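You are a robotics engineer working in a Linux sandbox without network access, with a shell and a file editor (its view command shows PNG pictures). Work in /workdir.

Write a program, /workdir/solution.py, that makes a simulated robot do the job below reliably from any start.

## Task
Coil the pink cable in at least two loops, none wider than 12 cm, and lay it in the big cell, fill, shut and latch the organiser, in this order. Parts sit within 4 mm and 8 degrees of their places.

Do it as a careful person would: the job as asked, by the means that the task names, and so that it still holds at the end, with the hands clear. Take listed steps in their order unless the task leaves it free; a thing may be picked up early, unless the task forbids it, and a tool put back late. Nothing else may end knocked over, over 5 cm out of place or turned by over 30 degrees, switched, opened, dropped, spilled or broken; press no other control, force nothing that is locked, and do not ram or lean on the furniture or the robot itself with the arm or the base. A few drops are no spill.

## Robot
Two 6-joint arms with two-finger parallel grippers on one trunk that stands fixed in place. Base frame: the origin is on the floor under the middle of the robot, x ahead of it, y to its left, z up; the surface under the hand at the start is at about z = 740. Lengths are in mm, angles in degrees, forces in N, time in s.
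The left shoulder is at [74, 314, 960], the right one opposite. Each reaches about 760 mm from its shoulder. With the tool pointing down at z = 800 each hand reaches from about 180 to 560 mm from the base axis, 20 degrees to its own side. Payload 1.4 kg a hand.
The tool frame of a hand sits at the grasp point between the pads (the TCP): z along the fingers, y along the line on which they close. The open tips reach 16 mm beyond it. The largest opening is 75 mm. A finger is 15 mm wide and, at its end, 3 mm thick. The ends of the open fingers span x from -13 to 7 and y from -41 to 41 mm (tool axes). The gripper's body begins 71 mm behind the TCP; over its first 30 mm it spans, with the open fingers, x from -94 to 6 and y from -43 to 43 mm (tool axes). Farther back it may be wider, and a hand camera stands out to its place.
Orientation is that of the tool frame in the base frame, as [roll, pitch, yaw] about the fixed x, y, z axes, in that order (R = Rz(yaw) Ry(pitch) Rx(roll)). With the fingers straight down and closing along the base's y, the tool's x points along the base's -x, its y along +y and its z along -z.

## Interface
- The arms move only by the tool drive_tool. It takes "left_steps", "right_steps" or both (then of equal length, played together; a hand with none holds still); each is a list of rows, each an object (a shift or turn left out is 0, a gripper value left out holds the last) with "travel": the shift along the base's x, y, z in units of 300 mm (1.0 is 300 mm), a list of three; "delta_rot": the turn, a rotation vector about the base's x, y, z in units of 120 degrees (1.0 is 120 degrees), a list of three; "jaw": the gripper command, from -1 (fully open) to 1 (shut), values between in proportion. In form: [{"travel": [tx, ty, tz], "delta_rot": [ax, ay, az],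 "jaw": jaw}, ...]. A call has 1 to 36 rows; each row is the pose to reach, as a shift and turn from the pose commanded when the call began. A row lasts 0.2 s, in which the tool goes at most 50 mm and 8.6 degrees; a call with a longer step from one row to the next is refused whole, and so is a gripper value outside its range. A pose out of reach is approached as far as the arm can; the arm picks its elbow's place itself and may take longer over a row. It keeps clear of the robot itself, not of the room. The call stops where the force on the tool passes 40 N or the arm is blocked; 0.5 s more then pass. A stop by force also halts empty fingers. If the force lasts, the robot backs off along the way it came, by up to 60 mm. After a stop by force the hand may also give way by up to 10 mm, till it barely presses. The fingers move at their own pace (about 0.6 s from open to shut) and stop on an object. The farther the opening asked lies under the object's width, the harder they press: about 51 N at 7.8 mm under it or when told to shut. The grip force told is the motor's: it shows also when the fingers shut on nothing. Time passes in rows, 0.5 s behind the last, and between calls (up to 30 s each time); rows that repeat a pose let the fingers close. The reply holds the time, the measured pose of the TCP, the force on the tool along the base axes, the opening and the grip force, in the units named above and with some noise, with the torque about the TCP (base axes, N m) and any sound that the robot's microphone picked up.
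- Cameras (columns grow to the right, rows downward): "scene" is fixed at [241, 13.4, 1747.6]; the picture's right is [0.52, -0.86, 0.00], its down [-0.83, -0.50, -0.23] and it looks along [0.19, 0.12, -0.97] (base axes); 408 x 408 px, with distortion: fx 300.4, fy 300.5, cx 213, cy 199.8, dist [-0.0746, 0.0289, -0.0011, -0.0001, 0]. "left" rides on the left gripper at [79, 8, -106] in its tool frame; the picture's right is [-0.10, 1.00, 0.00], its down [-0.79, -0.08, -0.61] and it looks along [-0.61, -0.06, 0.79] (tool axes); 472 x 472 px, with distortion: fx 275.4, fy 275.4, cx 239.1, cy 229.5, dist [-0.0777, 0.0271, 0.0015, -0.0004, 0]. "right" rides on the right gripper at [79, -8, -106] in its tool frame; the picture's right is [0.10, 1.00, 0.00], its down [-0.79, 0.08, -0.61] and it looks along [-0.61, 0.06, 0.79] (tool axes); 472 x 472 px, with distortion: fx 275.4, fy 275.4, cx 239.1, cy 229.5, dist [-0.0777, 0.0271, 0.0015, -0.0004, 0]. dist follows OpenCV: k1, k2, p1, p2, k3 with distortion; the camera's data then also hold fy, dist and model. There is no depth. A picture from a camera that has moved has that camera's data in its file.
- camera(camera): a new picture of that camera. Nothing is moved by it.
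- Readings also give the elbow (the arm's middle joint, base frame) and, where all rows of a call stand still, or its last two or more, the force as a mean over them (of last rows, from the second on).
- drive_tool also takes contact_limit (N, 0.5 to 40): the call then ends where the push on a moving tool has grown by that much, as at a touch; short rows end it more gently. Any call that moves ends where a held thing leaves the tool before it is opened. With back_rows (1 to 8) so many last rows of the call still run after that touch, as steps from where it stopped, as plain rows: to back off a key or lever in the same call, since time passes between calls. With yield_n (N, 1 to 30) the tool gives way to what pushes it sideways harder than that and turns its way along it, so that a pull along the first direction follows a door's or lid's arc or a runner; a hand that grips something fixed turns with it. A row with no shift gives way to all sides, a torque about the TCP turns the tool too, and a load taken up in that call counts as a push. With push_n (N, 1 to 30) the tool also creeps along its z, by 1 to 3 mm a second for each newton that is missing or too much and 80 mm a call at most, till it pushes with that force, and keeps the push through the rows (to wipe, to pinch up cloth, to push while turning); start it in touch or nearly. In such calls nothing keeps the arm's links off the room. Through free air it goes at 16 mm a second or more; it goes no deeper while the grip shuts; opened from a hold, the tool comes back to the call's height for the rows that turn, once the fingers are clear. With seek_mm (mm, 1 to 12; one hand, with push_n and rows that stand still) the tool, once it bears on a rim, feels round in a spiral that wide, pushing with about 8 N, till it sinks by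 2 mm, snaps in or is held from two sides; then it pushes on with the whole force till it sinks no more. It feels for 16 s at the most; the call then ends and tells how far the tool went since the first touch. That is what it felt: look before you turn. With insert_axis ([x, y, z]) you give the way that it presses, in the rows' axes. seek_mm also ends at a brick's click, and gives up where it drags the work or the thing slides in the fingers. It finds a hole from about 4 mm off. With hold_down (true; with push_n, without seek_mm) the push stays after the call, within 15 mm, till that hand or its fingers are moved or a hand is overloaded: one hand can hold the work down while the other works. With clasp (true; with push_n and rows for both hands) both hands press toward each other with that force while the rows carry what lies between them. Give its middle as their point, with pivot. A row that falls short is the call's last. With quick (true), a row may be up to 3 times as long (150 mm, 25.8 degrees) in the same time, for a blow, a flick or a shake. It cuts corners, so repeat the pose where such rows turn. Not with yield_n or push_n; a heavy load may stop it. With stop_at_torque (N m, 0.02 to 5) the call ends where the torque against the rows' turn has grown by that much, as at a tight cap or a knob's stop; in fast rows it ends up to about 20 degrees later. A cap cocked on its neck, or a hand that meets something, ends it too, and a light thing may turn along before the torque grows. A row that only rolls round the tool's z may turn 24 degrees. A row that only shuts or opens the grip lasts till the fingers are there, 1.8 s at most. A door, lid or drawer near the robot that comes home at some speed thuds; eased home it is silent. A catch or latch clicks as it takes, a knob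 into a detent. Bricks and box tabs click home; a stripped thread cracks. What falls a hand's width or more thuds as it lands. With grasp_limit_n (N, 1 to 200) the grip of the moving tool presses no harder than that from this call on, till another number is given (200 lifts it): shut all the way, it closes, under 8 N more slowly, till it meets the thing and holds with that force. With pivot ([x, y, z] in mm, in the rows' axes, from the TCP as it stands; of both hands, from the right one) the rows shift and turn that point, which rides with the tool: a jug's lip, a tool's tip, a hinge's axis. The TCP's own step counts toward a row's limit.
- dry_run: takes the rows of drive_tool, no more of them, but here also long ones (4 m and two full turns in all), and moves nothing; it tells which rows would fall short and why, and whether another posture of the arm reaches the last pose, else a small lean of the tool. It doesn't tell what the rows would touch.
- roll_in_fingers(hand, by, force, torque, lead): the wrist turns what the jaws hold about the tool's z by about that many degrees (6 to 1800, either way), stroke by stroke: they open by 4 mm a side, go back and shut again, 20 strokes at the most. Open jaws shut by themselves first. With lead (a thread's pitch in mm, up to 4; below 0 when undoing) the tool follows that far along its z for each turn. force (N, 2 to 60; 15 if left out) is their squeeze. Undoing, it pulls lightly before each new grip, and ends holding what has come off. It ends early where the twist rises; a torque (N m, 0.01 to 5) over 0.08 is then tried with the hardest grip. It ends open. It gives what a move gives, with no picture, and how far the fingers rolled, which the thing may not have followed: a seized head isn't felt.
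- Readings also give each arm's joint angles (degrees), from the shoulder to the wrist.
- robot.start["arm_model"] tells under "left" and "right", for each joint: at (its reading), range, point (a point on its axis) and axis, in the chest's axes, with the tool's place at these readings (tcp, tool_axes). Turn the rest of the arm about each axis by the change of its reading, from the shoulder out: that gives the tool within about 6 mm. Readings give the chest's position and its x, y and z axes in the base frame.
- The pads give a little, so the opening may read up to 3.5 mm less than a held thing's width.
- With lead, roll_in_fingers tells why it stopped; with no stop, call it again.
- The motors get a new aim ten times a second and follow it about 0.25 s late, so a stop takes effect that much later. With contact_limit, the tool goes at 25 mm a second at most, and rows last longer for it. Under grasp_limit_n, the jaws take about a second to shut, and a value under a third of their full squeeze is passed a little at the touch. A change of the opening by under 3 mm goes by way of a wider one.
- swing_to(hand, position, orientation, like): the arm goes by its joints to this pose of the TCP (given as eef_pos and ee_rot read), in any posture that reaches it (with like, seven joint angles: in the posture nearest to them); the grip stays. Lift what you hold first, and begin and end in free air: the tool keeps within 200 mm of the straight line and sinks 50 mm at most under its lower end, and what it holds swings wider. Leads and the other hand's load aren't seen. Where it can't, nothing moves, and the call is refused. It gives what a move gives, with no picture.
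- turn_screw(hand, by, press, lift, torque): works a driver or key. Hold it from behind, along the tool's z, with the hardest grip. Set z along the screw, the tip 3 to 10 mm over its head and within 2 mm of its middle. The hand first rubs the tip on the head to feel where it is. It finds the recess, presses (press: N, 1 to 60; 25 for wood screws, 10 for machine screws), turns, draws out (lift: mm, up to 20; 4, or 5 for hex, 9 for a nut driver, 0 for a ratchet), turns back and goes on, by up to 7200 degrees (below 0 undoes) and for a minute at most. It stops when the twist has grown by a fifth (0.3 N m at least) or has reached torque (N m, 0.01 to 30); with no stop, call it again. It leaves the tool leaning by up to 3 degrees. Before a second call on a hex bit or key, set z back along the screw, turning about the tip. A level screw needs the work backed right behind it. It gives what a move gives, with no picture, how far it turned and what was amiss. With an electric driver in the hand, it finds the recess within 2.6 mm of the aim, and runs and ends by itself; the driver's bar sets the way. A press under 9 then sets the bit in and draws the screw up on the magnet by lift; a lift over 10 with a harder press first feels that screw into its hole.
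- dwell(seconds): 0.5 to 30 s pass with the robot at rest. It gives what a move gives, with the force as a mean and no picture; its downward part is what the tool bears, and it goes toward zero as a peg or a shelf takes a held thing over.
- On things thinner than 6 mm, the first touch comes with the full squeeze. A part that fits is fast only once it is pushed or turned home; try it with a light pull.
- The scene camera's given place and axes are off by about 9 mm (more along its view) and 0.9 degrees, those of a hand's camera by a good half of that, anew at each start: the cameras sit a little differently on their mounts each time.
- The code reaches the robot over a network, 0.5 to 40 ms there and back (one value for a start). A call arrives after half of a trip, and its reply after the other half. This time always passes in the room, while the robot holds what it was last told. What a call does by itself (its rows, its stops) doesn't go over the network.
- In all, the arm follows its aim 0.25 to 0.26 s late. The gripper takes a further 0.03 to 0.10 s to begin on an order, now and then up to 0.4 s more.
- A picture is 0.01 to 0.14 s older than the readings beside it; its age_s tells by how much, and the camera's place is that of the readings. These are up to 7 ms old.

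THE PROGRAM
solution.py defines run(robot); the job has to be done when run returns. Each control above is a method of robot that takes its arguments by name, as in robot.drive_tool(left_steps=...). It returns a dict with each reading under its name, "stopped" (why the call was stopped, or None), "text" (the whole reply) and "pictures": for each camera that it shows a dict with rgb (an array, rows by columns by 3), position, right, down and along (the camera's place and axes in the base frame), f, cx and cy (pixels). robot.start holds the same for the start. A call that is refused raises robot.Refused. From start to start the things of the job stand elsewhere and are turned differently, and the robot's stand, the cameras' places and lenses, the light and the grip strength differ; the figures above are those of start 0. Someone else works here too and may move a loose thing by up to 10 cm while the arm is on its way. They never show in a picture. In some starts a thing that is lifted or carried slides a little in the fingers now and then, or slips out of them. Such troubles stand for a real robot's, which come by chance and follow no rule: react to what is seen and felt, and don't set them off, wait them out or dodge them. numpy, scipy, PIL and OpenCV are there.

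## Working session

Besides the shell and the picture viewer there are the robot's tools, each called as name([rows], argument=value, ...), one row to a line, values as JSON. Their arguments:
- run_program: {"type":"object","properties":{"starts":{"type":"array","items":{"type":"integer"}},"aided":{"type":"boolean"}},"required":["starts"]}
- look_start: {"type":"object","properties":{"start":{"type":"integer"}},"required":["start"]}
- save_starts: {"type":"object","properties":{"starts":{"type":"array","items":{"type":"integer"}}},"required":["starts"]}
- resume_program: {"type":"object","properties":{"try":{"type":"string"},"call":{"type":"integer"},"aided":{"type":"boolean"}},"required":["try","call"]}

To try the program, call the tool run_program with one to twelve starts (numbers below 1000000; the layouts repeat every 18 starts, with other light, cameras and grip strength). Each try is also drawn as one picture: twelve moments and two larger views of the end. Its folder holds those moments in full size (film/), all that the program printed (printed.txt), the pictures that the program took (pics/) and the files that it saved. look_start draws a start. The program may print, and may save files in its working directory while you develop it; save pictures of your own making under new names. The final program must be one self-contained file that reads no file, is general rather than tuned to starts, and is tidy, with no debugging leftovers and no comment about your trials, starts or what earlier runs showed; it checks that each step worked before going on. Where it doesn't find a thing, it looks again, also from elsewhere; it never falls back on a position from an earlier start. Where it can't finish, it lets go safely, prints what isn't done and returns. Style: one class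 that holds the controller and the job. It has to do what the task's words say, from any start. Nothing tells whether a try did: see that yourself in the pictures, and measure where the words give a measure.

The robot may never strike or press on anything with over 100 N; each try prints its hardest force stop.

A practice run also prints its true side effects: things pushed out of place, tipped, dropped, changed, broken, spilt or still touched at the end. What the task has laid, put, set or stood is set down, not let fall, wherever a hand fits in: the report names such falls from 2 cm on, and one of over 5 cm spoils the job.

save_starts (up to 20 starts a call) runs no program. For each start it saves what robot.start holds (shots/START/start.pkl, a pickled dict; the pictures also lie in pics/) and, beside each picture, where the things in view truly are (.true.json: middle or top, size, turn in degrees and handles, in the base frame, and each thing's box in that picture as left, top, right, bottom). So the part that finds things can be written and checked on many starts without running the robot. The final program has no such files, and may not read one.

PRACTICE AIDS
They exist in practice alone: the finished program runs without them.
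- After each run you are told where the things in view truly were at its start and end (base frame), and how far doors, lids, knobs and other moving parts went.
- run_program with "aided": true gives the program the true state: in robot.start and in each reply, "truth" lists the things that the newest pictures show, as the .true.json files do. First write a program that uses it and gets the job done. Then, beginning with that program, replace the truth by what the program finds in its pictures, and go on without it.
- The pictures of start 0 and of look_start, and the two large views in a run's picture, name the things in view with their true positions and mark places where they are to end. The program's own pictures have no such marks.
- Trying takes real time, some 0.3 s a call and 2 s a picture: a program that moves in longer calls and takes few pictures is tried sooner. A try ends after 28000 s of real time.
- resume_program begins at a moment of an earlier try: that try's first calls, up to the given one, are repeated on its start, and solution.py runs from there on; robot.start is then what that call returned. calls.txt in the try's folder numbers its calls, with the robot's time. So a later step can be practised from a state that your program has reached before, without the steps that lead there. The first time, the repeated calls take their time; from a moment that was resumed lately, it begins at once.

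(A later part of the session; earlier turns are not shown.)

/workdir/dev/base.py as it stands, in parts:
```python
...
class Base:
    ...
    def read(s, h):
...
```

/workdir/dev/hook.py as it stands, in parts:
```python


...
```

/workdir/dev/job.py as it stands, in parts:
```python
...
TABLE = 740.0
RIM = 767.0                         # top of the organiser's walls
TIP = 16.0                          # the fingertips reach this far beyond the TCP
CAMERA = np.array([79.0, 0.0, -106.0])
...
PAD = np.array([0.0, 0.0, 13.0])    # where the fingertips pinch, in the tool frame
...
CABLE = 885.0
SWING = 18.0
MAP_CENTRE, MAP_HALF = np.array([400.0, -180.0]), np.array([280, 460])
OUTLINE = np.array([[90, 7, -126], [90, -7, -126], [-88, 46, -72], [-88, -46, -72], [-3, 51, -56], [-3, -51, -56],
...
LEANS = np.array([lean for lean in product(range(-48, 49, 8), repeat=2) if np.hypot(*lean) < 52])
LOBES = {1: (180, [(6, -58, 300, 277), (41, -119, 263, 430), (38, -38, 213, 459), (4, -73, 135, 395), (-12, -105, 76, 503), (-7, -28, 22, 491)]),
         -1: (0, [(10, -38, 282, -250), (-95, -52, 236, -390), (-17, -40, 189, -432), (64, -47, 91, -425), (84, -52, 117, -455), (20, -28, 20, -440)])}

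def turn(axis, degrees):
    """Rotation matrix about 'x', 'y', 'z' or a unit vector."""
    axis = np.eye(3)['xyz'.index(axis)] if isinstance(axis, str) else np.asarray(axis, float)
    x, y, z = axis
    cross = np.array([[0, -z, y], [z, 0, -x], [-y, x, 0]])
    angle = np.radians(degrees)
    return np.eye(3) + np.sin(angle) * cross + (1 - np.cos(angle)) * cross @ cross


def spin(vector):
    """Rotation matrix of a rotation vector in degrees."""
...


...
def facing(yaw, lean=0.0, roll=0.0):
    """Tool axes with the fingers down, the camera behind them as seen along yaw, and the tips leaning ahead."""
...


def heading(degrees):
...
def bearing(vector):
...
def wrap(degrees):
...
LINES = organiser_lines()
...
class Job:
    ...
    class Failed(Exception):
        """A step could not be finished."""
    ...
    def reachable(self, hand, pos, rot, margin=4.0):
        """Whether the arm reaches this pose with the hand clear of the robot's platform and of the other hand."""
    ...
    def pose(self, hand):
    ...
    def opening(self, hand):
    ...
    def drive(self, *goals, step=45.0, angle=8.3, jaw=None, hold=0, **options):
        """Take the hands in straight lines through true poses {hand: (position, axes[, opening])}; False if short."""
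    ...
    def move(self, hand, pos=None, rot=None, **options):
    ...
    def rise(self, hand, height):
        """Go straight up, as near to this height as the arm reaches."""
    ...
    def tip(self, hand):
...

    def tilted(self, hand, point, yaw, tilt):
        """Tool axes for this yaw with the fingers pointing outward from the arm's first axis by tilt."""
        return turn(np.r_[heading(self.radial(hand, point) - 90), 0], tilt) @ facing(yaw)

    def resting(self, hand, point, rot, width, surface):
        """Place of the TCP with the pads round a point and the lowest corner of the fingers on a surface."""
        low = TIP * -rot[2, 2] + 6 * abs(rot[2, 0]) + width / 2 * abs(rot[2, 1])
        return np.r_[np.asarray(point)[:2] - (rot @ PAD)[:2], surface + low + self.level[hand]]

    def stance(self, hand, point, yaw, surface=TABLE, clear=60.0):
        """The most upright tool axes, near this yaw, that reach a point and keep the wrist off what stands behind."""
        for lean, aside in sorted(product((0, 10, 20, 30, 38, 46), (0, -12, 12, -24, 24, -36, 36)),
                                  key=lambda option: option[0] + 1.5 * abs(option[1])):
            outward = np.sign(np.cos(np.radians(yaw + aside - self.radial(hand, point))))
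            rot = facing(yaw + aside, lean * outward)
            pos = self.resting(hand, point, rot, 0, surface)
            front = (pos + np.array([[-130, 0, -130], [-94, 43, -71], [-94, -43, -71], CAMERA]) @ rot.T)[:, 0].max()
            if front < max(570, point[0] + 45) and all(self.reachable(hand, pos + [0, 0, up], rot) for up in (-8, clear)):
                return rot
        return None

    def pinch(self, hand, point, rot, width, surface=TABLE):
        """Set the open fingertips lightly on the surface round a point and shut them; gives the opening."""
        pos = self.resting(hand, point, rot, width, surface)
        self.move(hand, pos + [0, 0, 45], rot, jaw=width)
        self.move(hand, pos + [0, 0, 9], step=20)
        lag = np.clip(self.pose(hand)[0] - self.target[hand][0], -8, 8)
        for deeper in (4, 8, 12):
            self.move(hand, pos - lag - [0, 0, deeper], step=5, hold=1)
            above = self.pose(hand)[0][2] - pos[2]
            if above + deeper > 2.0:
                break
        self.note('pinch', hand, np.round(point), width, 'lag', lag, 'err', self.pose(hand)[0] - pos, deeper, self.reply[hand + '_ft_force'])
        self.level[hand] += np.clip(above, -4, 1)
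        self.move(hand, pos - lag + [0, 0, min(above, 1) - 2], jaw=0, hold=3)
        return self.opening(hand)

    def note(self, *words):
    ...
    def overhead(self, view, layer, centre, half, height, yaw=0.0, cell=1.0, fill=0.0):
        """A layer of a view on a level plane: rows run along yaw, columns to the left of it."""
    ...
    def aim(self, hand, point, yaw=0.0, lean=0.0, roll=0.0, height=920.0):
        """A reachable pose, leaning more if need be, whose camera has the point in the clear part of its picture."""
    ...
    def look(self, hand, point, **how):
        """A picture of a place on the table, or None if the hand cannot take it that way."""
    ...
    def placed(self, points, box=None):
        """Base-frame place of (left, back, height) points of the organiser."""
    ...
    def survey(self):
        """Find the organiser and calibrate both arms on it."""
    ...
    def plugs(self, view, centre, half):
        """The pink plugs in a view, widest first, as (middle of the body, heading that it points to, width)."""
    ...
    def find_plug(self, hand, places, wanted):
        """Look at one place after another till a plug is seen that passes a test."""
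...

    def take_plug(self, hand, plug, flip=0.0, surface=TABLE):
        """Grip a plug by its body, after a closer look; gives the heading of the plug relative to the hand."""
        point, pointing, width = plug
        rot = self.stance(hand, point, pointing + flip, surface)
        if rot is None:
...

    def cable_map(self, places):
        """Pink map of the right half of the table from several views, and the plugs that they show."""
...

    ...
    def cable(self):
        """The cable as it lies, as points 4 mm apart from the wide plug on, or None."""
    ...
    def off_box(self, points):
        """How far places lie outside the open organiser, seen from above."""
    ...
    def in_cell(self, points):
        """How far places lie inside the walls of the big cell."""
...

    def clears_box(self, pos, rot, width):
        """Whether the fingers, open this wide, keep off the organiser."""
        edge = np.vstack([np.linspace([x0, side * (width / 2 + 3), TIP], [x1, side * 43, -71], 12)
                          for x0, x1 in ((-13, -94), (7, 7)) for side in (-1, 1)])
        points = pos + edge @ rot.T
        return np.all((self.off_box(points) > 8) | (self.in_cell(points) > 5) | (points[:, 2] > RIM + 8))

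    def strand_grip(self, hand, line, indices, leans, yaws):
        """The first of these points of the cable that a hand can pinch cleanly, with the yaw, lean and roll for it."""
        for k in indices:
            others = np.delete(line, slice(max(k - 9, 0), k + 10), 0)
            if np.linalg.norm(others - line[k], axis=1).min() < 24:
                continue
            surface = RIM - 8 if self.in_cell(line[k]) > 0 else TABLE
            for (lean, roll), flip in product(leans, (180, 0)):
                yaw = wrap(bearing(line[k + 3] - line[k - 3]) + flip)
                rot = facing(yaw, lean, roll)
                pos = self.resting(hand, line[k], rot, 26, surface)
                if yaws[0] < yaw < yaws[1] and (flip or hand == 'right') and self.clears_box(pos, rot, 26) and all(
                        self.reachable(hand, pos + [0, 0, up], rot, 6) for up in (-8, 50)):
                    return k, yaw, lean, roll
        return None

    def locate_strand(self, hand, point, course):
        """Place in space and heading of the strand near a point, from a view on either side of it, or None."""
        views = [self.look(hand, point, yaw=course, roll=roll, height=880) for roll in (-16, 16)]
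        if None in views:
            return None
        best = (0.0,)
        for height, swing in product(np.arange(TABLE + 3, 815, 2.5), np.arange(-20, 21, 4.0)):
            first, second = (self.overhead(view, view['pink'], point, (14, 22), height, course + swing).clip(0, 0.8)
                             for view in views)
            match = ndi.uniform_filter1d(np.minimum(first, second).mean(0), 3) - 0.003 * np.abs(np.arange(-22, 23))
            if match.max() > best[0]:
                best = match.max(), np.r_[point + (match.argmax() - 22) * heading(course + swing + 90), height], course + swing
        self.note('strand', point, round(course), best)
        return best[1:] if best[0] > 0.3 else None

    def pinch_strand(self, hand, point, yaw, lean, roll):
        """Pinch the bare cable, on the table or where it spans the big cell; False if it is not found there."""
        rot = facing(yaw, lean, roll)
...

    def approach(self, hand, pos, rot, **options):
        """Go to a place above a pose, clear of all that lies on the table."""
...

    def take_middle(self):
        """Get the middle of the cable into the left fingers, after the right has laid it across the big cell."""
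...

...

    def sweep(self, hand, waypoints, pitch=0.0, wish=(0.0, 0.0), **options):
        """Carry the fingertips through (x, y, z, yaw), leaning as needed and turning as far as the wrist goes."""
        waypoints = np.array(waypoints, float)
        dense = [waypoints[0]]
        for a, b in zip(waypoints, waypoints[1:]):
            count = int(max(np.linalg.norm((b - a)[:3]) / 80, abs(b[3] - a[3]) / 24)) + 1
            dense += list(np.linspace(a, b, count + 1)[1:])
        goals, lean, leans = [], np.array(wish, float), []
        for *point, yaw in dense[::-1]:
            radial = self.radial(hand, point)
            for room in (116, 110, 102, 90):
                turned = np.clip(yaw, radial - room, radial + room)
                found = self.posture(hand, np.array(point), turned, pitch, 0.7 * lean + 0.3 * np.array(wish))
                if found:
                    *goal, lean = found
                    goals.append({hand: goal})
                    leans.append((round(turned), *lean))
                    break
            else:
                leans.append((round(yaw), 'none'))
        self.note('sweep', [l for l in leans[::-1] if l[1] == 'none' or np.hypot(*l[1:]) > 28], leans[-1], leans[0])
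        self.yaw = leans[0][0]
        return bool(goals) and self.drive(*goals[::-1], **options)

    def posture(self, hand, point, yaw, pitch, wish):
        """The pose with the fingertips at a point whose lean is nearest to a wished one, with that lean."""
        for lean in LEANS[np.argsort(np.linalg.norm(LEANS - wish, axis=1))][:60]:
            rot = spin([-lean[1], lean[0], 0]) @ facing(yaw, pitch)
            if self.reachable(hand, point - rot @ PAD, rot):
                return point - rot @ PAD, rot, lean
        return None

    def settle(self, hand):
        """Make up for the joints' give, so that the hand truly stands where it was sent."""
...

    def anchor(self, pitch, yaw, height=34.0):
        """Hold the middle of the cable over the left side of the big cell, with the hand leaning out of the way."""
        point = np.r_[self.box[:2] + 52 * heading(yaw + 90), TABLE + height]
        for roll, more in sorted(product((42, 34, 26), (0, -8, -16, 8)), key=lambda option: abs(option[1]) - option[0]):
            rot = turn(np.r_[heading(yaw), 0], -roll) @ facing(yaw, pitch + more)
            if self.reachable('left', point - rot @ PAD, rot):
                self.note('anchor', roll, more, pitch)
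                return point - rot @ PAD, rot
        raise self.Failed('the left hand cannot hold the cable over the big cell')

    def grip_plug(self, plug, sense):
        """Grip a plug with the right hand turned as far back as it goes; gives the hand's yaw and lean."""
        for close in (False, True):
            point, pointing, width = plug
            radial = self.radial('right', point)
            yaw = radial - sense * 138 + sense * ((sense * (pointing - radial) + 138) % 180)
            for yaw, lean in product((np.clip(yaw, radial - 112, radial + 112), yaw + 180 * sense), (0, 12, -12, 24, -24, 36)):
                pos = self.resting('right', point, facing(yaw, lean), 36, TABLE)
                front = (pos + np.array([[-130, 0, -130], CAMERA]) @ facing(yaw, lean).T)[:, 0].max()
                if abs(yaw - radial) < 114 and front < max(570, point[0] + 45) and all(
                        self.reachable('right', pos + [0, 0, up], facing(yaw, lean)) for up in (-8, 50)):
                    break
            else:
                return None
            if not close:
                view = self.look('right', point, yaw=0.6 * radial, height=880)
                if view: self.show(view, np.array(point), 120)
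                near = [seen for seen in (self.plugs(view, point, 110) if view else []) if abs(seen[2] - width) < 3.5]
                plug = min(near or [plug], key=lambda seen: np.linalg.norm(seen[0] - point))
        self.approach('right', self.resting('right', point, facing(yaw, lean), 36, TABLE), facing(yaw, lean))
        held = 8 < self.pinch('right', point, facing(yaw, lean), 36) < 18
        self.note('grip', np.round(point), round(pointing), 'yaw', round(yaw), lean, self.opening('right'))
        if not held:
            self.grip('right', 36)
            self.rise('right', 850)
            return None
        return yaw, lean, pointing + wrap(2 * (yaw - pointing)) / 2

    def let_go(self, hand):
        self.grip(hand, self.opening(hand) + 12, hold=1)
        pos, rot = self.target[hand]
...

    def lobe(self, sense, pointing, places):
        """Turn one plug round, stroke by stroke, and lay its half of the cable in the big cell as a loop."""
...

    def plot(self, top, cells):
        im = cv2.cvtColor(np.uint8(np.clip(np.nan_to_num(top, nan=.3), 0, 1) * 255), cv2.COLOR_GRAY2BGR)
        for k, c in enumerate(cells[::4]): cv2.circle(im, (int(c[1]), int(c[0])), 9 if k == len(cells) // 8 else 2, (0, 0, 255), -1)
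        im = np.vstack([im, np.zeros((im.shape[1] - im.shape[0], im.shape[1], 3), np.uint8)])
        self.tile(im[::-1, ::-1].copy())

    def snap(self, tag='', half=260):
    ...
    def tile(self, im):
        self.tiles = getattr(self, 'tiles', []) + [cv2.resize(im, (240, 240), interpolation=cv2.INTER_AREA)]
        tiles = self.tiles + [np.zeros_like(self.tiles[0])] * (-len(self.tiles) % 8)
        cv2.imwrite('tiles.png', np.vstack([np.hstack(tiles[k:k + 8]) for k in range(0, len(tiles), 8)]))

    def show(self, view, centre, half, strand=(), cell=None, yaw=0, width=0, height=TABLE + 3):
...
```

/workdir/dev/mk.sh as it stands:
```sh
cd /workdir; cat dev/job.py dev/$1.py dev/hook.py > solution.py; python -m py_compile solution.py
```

View /workdir/v/a.png

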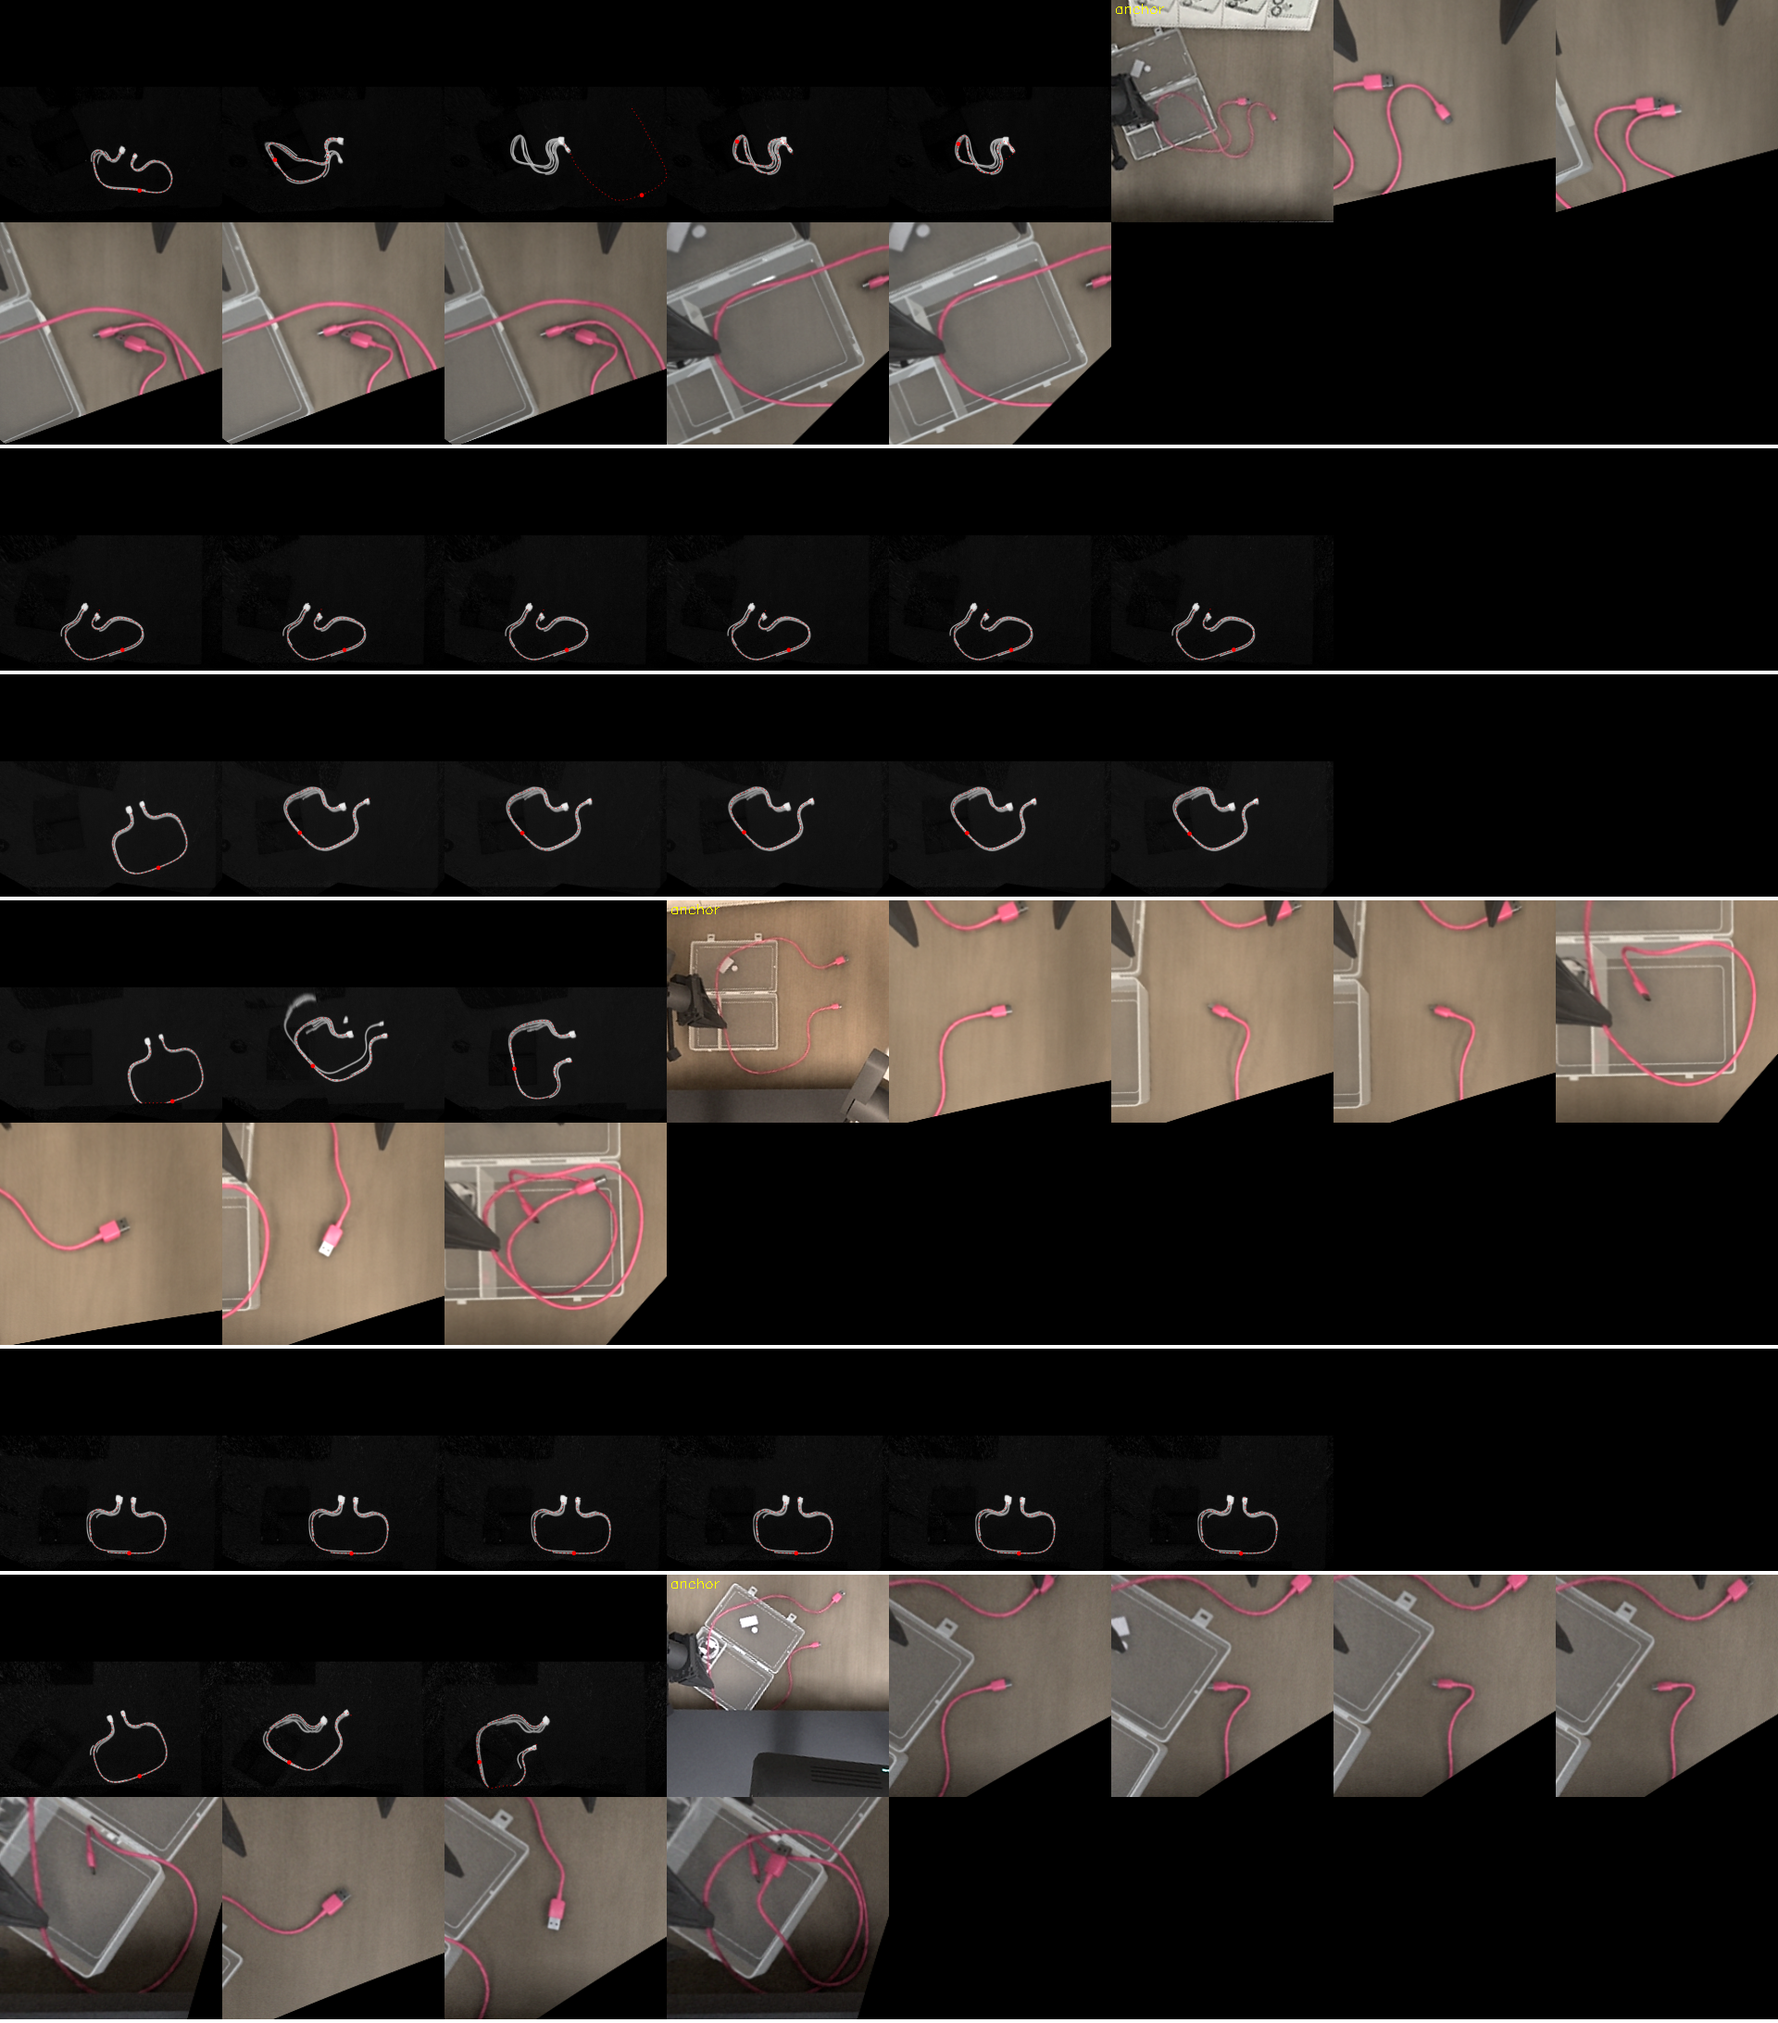

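View /workdir/runs/046_start17/tiles.png

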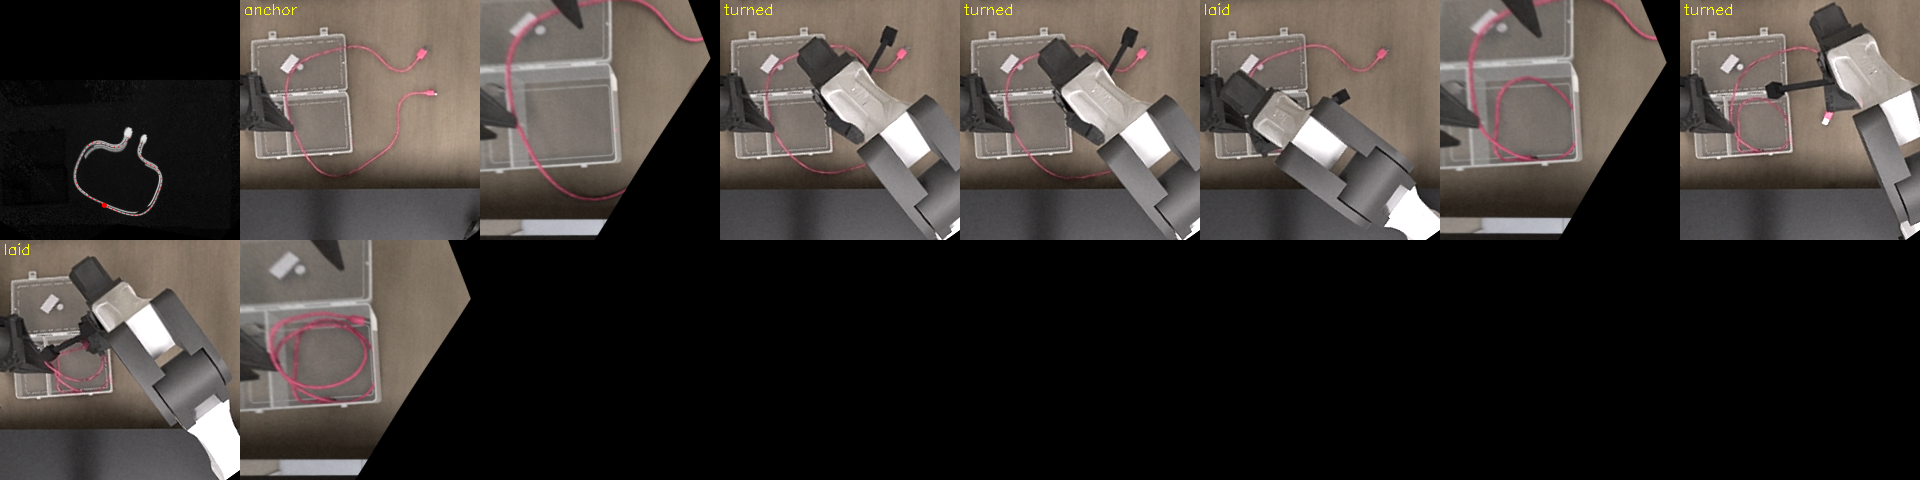

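```bash
cd /workdir
python - <<'P'
import re
s=open('dev/job.py').read()
def cut(a,b):
    global s
    i=s.index(a); j=s.index(b,i); s=s[:i]+s[j:]
def put(a,b,new):
    global s
    i=s.index(a); j=s.index(b,i); s=s[:i]+new+s[j:]
cut("    def tilted(","    def resting(")
cut("    def stance(","    def pinch(")
cut("    def take_plug(","    def cable_map(")
put("    def clears_box(","    def pinch_strand(",'''    def clears_box(self, pos, rot, width):
        """Whether the fingers, open this wide, keep off the organiser."""
        edge = np.vstack([np.linspace([x0, side * (width / 2 + 4), TIP], [x1, side * (width / 2 + 14), -71], 12)
                          for x0, x1 in ((-13, -94), (7, 7)) for side in (-1, 1)])
        points = pos + edge @ rot.T
        return np.all((self.off_box(points) > 6) | (self.in_cell(points) > 4) | (points[:, 2] > RIM + 6))

    def strand_grip(self, hand, line, indices, leans, sense):
        """The first of these points of the cable that a hand can pinch cleanly, with the yaw and the lean for it."""
        for k in indices:
            others = np.delete(line, slice(max(k - 9, 0), k + 10), 0)
            if np.linalg.norm(others - line[k], axis=1).min() < 22:
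                continue
            surface = RIM - 8 if self.in_cell(line[k]) > 0 else TABLE
            course = bearing(sense * (line[k + 3] - line[k - 3]))
            for aside, lean in product((0, -15, 15, -30, 30), leans):
                rot = facing(course + aside, lean)
                pos = self.resting(hand, line[k], rot, 28, surface)
                if self.clears_box(pos, rot, 28) and all(self.reachable(hand, pos + [0, 0, up], rot, 6) for up in (-8, 50)):
                    return k, course, course + aside, lean
        return None

    def locate_strand(self, hand, point, course):
        """Place in space and heading of the strand near a point, from a view on either side of it, or None."""
        for aside in (0, -25, 25, 180, 205, -45, 45):
            hows = [dict(yaw=course + aside, roll=roll, height=880) for roll in (-16, 16)]
            if all(self.aim(hand, point, **how) for how in hows):
                break
        views = [self.look(hand, point, **how) for how in hows]
        if None in views:
            return None
        best = (0.0,)
        for height, swing in product(np.arange(TABLE + 3, 815, 2.5), np.arange(-20, 21, 4.0)):
            first, second = (self.overhead(view, view['pink'], point, (14, 22), height, course + swing).clip(0, 0.8)
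                             for view in views)
            match = ndi.uniform_filter1d(np.minimum(first, second).mean(0), 3) - 0.003 * np.abs(np.arange(-22, 23))
            if match.max() > best[0]:
                best = match.max(), np.r_[point + (match.argmax() - 22) * heading(course + swing + 90), height], course + swing
        self.note('strand', point, round(course), round(best[0], 2), best[1:2])
        return best[1:] if best[0] > 0.3 else None

''')
put("    def pinch_strand(","    def approach(",'''    def pinch_strand(self, hand, point, course, yaw, lean):
        """Pinch the bare cable, on the table or where it spans the big cell; False if it is not found there."""
        rot = facing(yaw, lean)
        found = self.locate_strand(hand, point, course)
        if found is None:
            return False
        point = found[0]
        pos = self.resting(hand, point, rot, 28, max(point[2] - 8, TABLE + 3))
        self.approach(hand, pos, rot, jaw=28)
        if point[2] < TABLE + 10:
            self.pinch(hand, point, rot, 28, TABLE + 2 * (self.in_cell(point) > 0))
            return True
        self.move(hand, pos + [0, 0, 25], rot, step=25)
        lag = np.clip(self.pose(hand)[0] - self.target[hand][0], -8, 8)
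        self.move(hand, pos - lag, step=15, hold=1)
        self.move(hand, jaw=0, hold=3)
        return True

''')
put("    def take_middle(","    def sweep(",'''    def bow(self, along):
        """Place and heading on the curve that the cable should lie in, this far from the cell toward the wide plug."""
        steps = np.linspace(0, along, 40)
        courses = np.clip(45 - np.degrees(steps / 105), -90, 100)
        return self.box[:2] + heading(courses).mean(1) * along, courses[-1]

    def take_middle(self):
        """Get the middle of the cable into the left fingers, after laying it across the big cell; gives their lean."""
        for attempt in range(7):
            line = self.cable()
            if line is None:
                continue
            self.park('right')
            wanted = int(MIDDLE / 4)
            grip = self.strand_grip('left', line, sorted(range(wanted - 60, wanted + 45), key=lambda k: abs(k - wanted)),
                                    (-12, 0, 12), -1)
            self.note('left grip', grip and (4 * (grip[0] - wanted), line[grip[0]] - self.box[:2], np.round(grip[1:])))
            if grip is None or attempt == 0 and abs(grip[0] - wanted) > 30:
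                self.fetch((line[0] + 12 * heading(bearing(line[0] - line[2])), bearing(line[0] - line[2]), 16))
                continue
            k, course, yaw, lean = grip
            if self.pinch_strand('left', line[k], course, yaw, lean):
                if abs(k - wanted) <= 5:
                    return lean
                spot, course = self.bow(4 * (wanted - k))
                self.sweep('left', [(*line[k], 810, yaw), (*(spot + 15 * heading(course)), 830, course),
                                    (*spot, RIM + 14, course)], lean)
                self.let_go('left')
            self.park('left')
        return None

    def fetch(self, plug):
        """Draw the cable over the organiser by its wide plug, and lay that down again on the right."""
        grip = self.grip_plug(plug, 0)
        if grip:
            yaw, lean, _ = grip
            cell, park = self.box[:2], np.array([min(self.box[0] + 155, 520), self.box[1] - 200])
            far = next((point for point in np.linspace(cell + FETCH[:2], cell, 12)
                        if self.posture('right', np.r_[point, FETCH[2]], 60, lean, -40 * heading(60))), cell)
            self.note('far', far - cell)
            self.sweep('right', [(*self.tip('right')[:2], 830, yaw), (*(cell + [20, -60]), 930, 50), (*far, FETCH[2], 60)],
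                       lean, -30 * heading(55))
            self.sweep('right', [(*(far + [70, -50]), FETCH[2] - 60, 10), (park[0] + 15, cell[1] - 20, 870, -60),
                                 (*park, 790, -90), (*park, TABLE + 7, -90)], lean)
            self.let_go('right')

''')
put("    def sweep(","    def settle(",'''    def sweep(self, hand, waypoints, pitch=0.0, wish=(0.0, 0.0), **options):
        """Carry the fingertips through (x, y, z, yaw), leaning as needed and turning as far as the wrist goes."""
        waypoints = np.array(waypoints, float)
        dense = [waypoints[0]]
        for a, b in zip(waypoints, waypoints[1:]):
            count = int(max(np.linalg.norm((b - a)[:3]) / 80, abs(b[3] - a[3]) / 24)) + 1
            dense += list(np.linspace(a, b, count + 1)[1:])
        goals, lean, leans = [], np.array(wish, float), []
        for *point, yaw in dense[::-1]:
            radial = self.radial(hand, point)
            for room, choices in ((132, 5), (126, 5), (120, 5), (114, 30), (108, 90), (96, 130)):
                turned = np.clip(yaw, radial - room, radial + room)
                found = self.posture(hand, np.array(point), turned, pitch, 0.7 * lean + 0.3 * np.array(wish), choices)
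                if found:
                    *goal, lean = found
                    goals.append({hand: goal})
                    leans.append((round(turned), *lean))
                    break
            else:
                leans.append((round(yaw), 'none'))
        self.note('sweep', [l for l in leans[::-1] if l[1] == 'none' or np.hypot(*l[1:]) > 42], leans[-1], leans[0])
        self.yaw = leans[0][0]
        return bool(goals) and self.drive(*goals[::-1], **options)

    def posture(self, hand, point, yaw, pitch, wish, choices=60):
        """The pose with the fingertips at a point whose lean is nearest to a wished one, with that lean."""
        for lean in LEANS[np.argsort(np.linalg.norm(LEANS - wish, axis=1))][:choices]:
            rot = spin([-lean[1], lean[0], 0]) @ facing(yaw, pitch)
            if self.reachable(hand, point - rot @ PAD, rot):
                return point - rot @ PAD, rot, lean
        return None

''')
put("    def anchor(","    def let_go(",'''    def anchor(self, pitch, yaw, height=34.0):
        """Hold the middle of the cable over the side of the big cell, with the left hand leaning out of the way."""
        options = product((0, 6, 12, 20, 30), (42, 34, 26), (0, -8, -16, 8, -26))
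        for back, roll, more in sorted(options, key=lambda option: 1.5 * option[0] + abs(option[2]) / 2 - option[1]):
            course = yaw - back * np.sign(yaw - 10)
            point = np.r_[self.box[:2] + 52 * heading(course + 90), TABLE + height]
            rot = turn(np.r_[heading(course), 0], -roll) @ facing(course, pitch + more)
            if self.reachable('left', point - rot @ PAD, rot):
                self.note('anchor', course, roll, more, pitch)
                self.swing = course
                self.move('left', point - rot @ PAD, rot, step=25)
                return self.settle('left')
        raise self.Failed('the left hand cannot hold the cable over the big cell')

    def plug_stance(self, point, pointing, sense):
        """Yaw and lean of the right hand on a plug: turned as far against the sense as it goes, else along the plug."""
        radial = self.radial('right', point)
        first = radial - sense * 150 + sense * ((sense * (pointing - radial) + 150) % 180) if sense else pointing
        options = product((0, 180) if sense else (0,), (0, 7, 14, 20), (0, 12, -12, 24, -24, 36, 46))
        for flip, aside, lean in sorted(options, key=lambda option: option[0] + 2 * option[1] + abs(option[2])):
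            yaw = first + sense * flip - aside * np.sign(first - radial)
            rot = facing(yaw, lean)
            pos = self.resting('right', point, rot, 36, TABLE)
            front = (pos + np.array([[-130, 0, -130], CAMERA]) @ rot.T)[:, 0].max()
            if front < max(570, point[0] + 45) and self.clears_box(pos, rot, 36) and all(
                    self.reachable('right', pos + [0, 0, up], rot) for up in (-8, 50)):
                return yaw, lean, first + sense * flip
        return None

    def grip_plug(self, plug, sense):
        """Grip a plug with the right hand, after a closer look; gives the hand's yaw and lean and the plug's heading."""
        point, _, width = plug
        view = self.look('right', point, yaw=0.6 * self.radial('right', point), height=880)
        if view: self.show(view, np.array(point), 120)
        near = [seen for seen in (self.plugs(view, point, 110) if view else []) if abs(seen[2] - width) < 3.5]
        point, pointing, _ = min(near or [plug], key=lambda seen: np.linalg.norm(seen[0] - point))
        stance = self.plug_stance(point, pointing, sense)
        if stance is None:
            return self.note('no stance', point, pointing)
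        yaw, lean, along = stance
        self.approach('right', self.resting('right', point, facing(yaw, lean), 36, TABLE), facing(yaw, lean))
        held = 8 < self.pinch('right', point, facing(yaw, lean), 36) < 18
        self.note('grip', np.round(point - self.box[:2]), round(pointing), 'yaw', round(yaw), lean, self.opening('right'))
        if not held:
            self.grip('right', 36)
            self.rise('right', 850)
            return None
        return yaw, lean, pointing + yaw - along

''')
put("    def lobe(","    def plot(",'''    def lobe(self, sense, pointing, pitch):
        """Turn one plug round, stroke by stroke, and lay its half of the cable in the big cell as a loop."""
        before, during, spot, path = LOBES[sense]
        places = [self.box[:2] + p for p in ([100, -250], [0, -330], [150, -130], [150, -400])]
        course, path = during + 90 + 90 * sense, np.array(path, float)
        path[:, :2] = path[:, :2] @ turn('z', during)[:2, :2].T
        self.anchor(pitch, before)
        for stroke in range(5):
            plug = self.find_plug('right', places, lambda plug: (plug[2] > 14) == (sense < 0))
            grip = plug and self.grip_plug(plug, sense)
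            if not grip:
                continue
            yaw, lean, seen = grip
            pointing += wrap(seen - pointing + sense * 60) - sense * 60
            start = (*self.tip('right')[:2], 800, yaw)
            can = sense * (pointing + self.radial('right', self.box) + sense * 114 - yaw - course)
            self.note('stroke', sense, 'pointing', round(pointing), 'can', round(can))
            if can > 400:
                way = [(*(self.box[:2] + w[:2]), TABLE + w[2], yaw + sense * max(0, sense * (course - pointing) + w[3]))
                       for w in path]
                self.sweep('right', [start, way[0]], lean, (0, -15))
                self.anchor(pitch, during)
                self.sweep('right', way, lean, (0, -15))
                self.note('laid', round(sense * (pointing + self.yaw - yaw - course)))
                self.let_go('right')
                return True
            at = np.array([max(self.box[0] + spot[0], 310), self.box[1] + spot[1]])
            while self.off_box(at) < 60:
                at[1] -= 5
            goal = self.radial('right', at) + sense * 114
            self.sweep('right', [start, (*(at + [10, -30]), 830, (yaw + goal) / 2), (*at, 800, goal), (*at, TABLE + 6, goal)], lean)
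            pointing += self.yaw - yaw
            self.note('turned to', round(pointing), at - self.box[:2])
            self.let_go('right')
            places = [at, at + [60, -100], at + [-50, -100]] + places
        return False

''')
put("LOBES = {","\n\ndef turn(",'''MIDDLE = 415.0
FETCH = np.array([50.0, 190.0, 1010.0])
LOBES = {1: (55, 8, (60, -160), [(-10, -38, 282, 264), (95, -52, 236, 401), (17, -40, 189, 446), (-64, -47, 91, 456), (-84, -52, 117, 489), (-20, -28, 20, 490)]),
         -1: (8, 24, (40, -160), [(10, -38, 282, 250), (-95, -52, 236, 390), (-17, -40, 189, 432), (64, -47, 91, 435), (84, -52, 117, 465), (20, -28, 20, 460)])}
''')
s=s.replace("SWING = 18.0\n","")
open('dev/job.py','w').write(s)
P
cat > dev/t_p7.py <<'E'

def test(s, robot):
    views = s.survey()
    pickle.dump(dict(views=views, error=s.error, box=s.box, start={k: v for k, v in robot.start.items() if k != 'pictures'}), open('cal.pkl', 'wb'))
    pitch = s.take_middle()
    if pitch is None: return s.note('no middle')
    s.rise('left', 830)
    s.anchor(pitch, 45, 60)
    s.snap('anchor')
    pickle.dump(dict(error=s.error, box=s.box, level=s.level), open('state.pkl', 'wb'))
    def cell():
        v = s.look('right', s.box[:2] + [0, -10], yaw=s.radial('right', s.box), height=900, lean=5)
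        if v: s.show(v, s.box[:2], 110, height=TABLE + 14)
    s.note('B', s.lobe(1, 380, pitch)); cell()
    s.note('A', s.lobe(-1, -100, pitch)); cell()
E
python - <<'P'
s=open('/workdir/dev/job.py').read()
s=s.replace('''        im = np.vstack([im, np.zeros((im.shape[1] - im.shape[0], im.shape[1], 3), np.uint8)])
        self.tile(im[::-1, ::-1].copy())''','''        for a, b in LINES[[0, 1, 2, 3, 4, 10, 11, 12, 13]]: cv2.line(im, *(tuple(np.int32(self.placed(p)[:2] - MAP_CENTRE + MAP_HALF)[::-1].tolist()) for p in (a, b)), (0, 160, 0), 2)
        c = int(np.clip(self.box[1] - 120 - MAP_CENTRE[1] + MAP_HALF[1], 310, 610)); im = np.vstack([im, np.zeros((59, im.shape[1], 3), np.uint8)])[:, c - 310:c + 310]
        self.tile(im[::-1, ::-1].copy())''').replace("9 if k == len(cells) // 8 else 2","9 if k == 26 else 2")
s=s.replace("cv2.resize(im, (240, 240), interpolation=cv2.INTER_AREA)]","cv2.resize(im, (160, 160), interpolation=cv2.INTER_AREA)]").replace("(-len(self.tiles) % 8)","(-len(self.tiles) % 12)").replace("np.hstack(tiles[k:k + 8]) for k in range(0, len(tiles), 8)","np.hstack(tiles[k:k + 12]) for k in range(0, len(tiles), 12)")
open('/workdir/dev/job.py','w').write(s)
P
sh dev/mk.sh t_p7; tail -12 v/pA.txt
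```

```text
18 med 8.46 best 3.76 lim 0.41
19 med 8.82 best 5.40 lim 0.31
20 med 7.40 best 7.14 lim 0.34
21 med 8.20 best 4.70 lim 0.60
22 med 4.07 best 4.35 lim 0.59
23 med 3.94 best 3.28 lim 0.29
24 med 5.23 best 5.29 lim 0.15
25 med 3.90 best 3.53 lim 0.01
26 med 6.81 best 6.76 lim 0.00
27 med 4.45 best 4.26 lim 0.00
28 med 7.37 best 3.81 lim 0.00
29 med 7.10 best 4.43 lim 0.00
```

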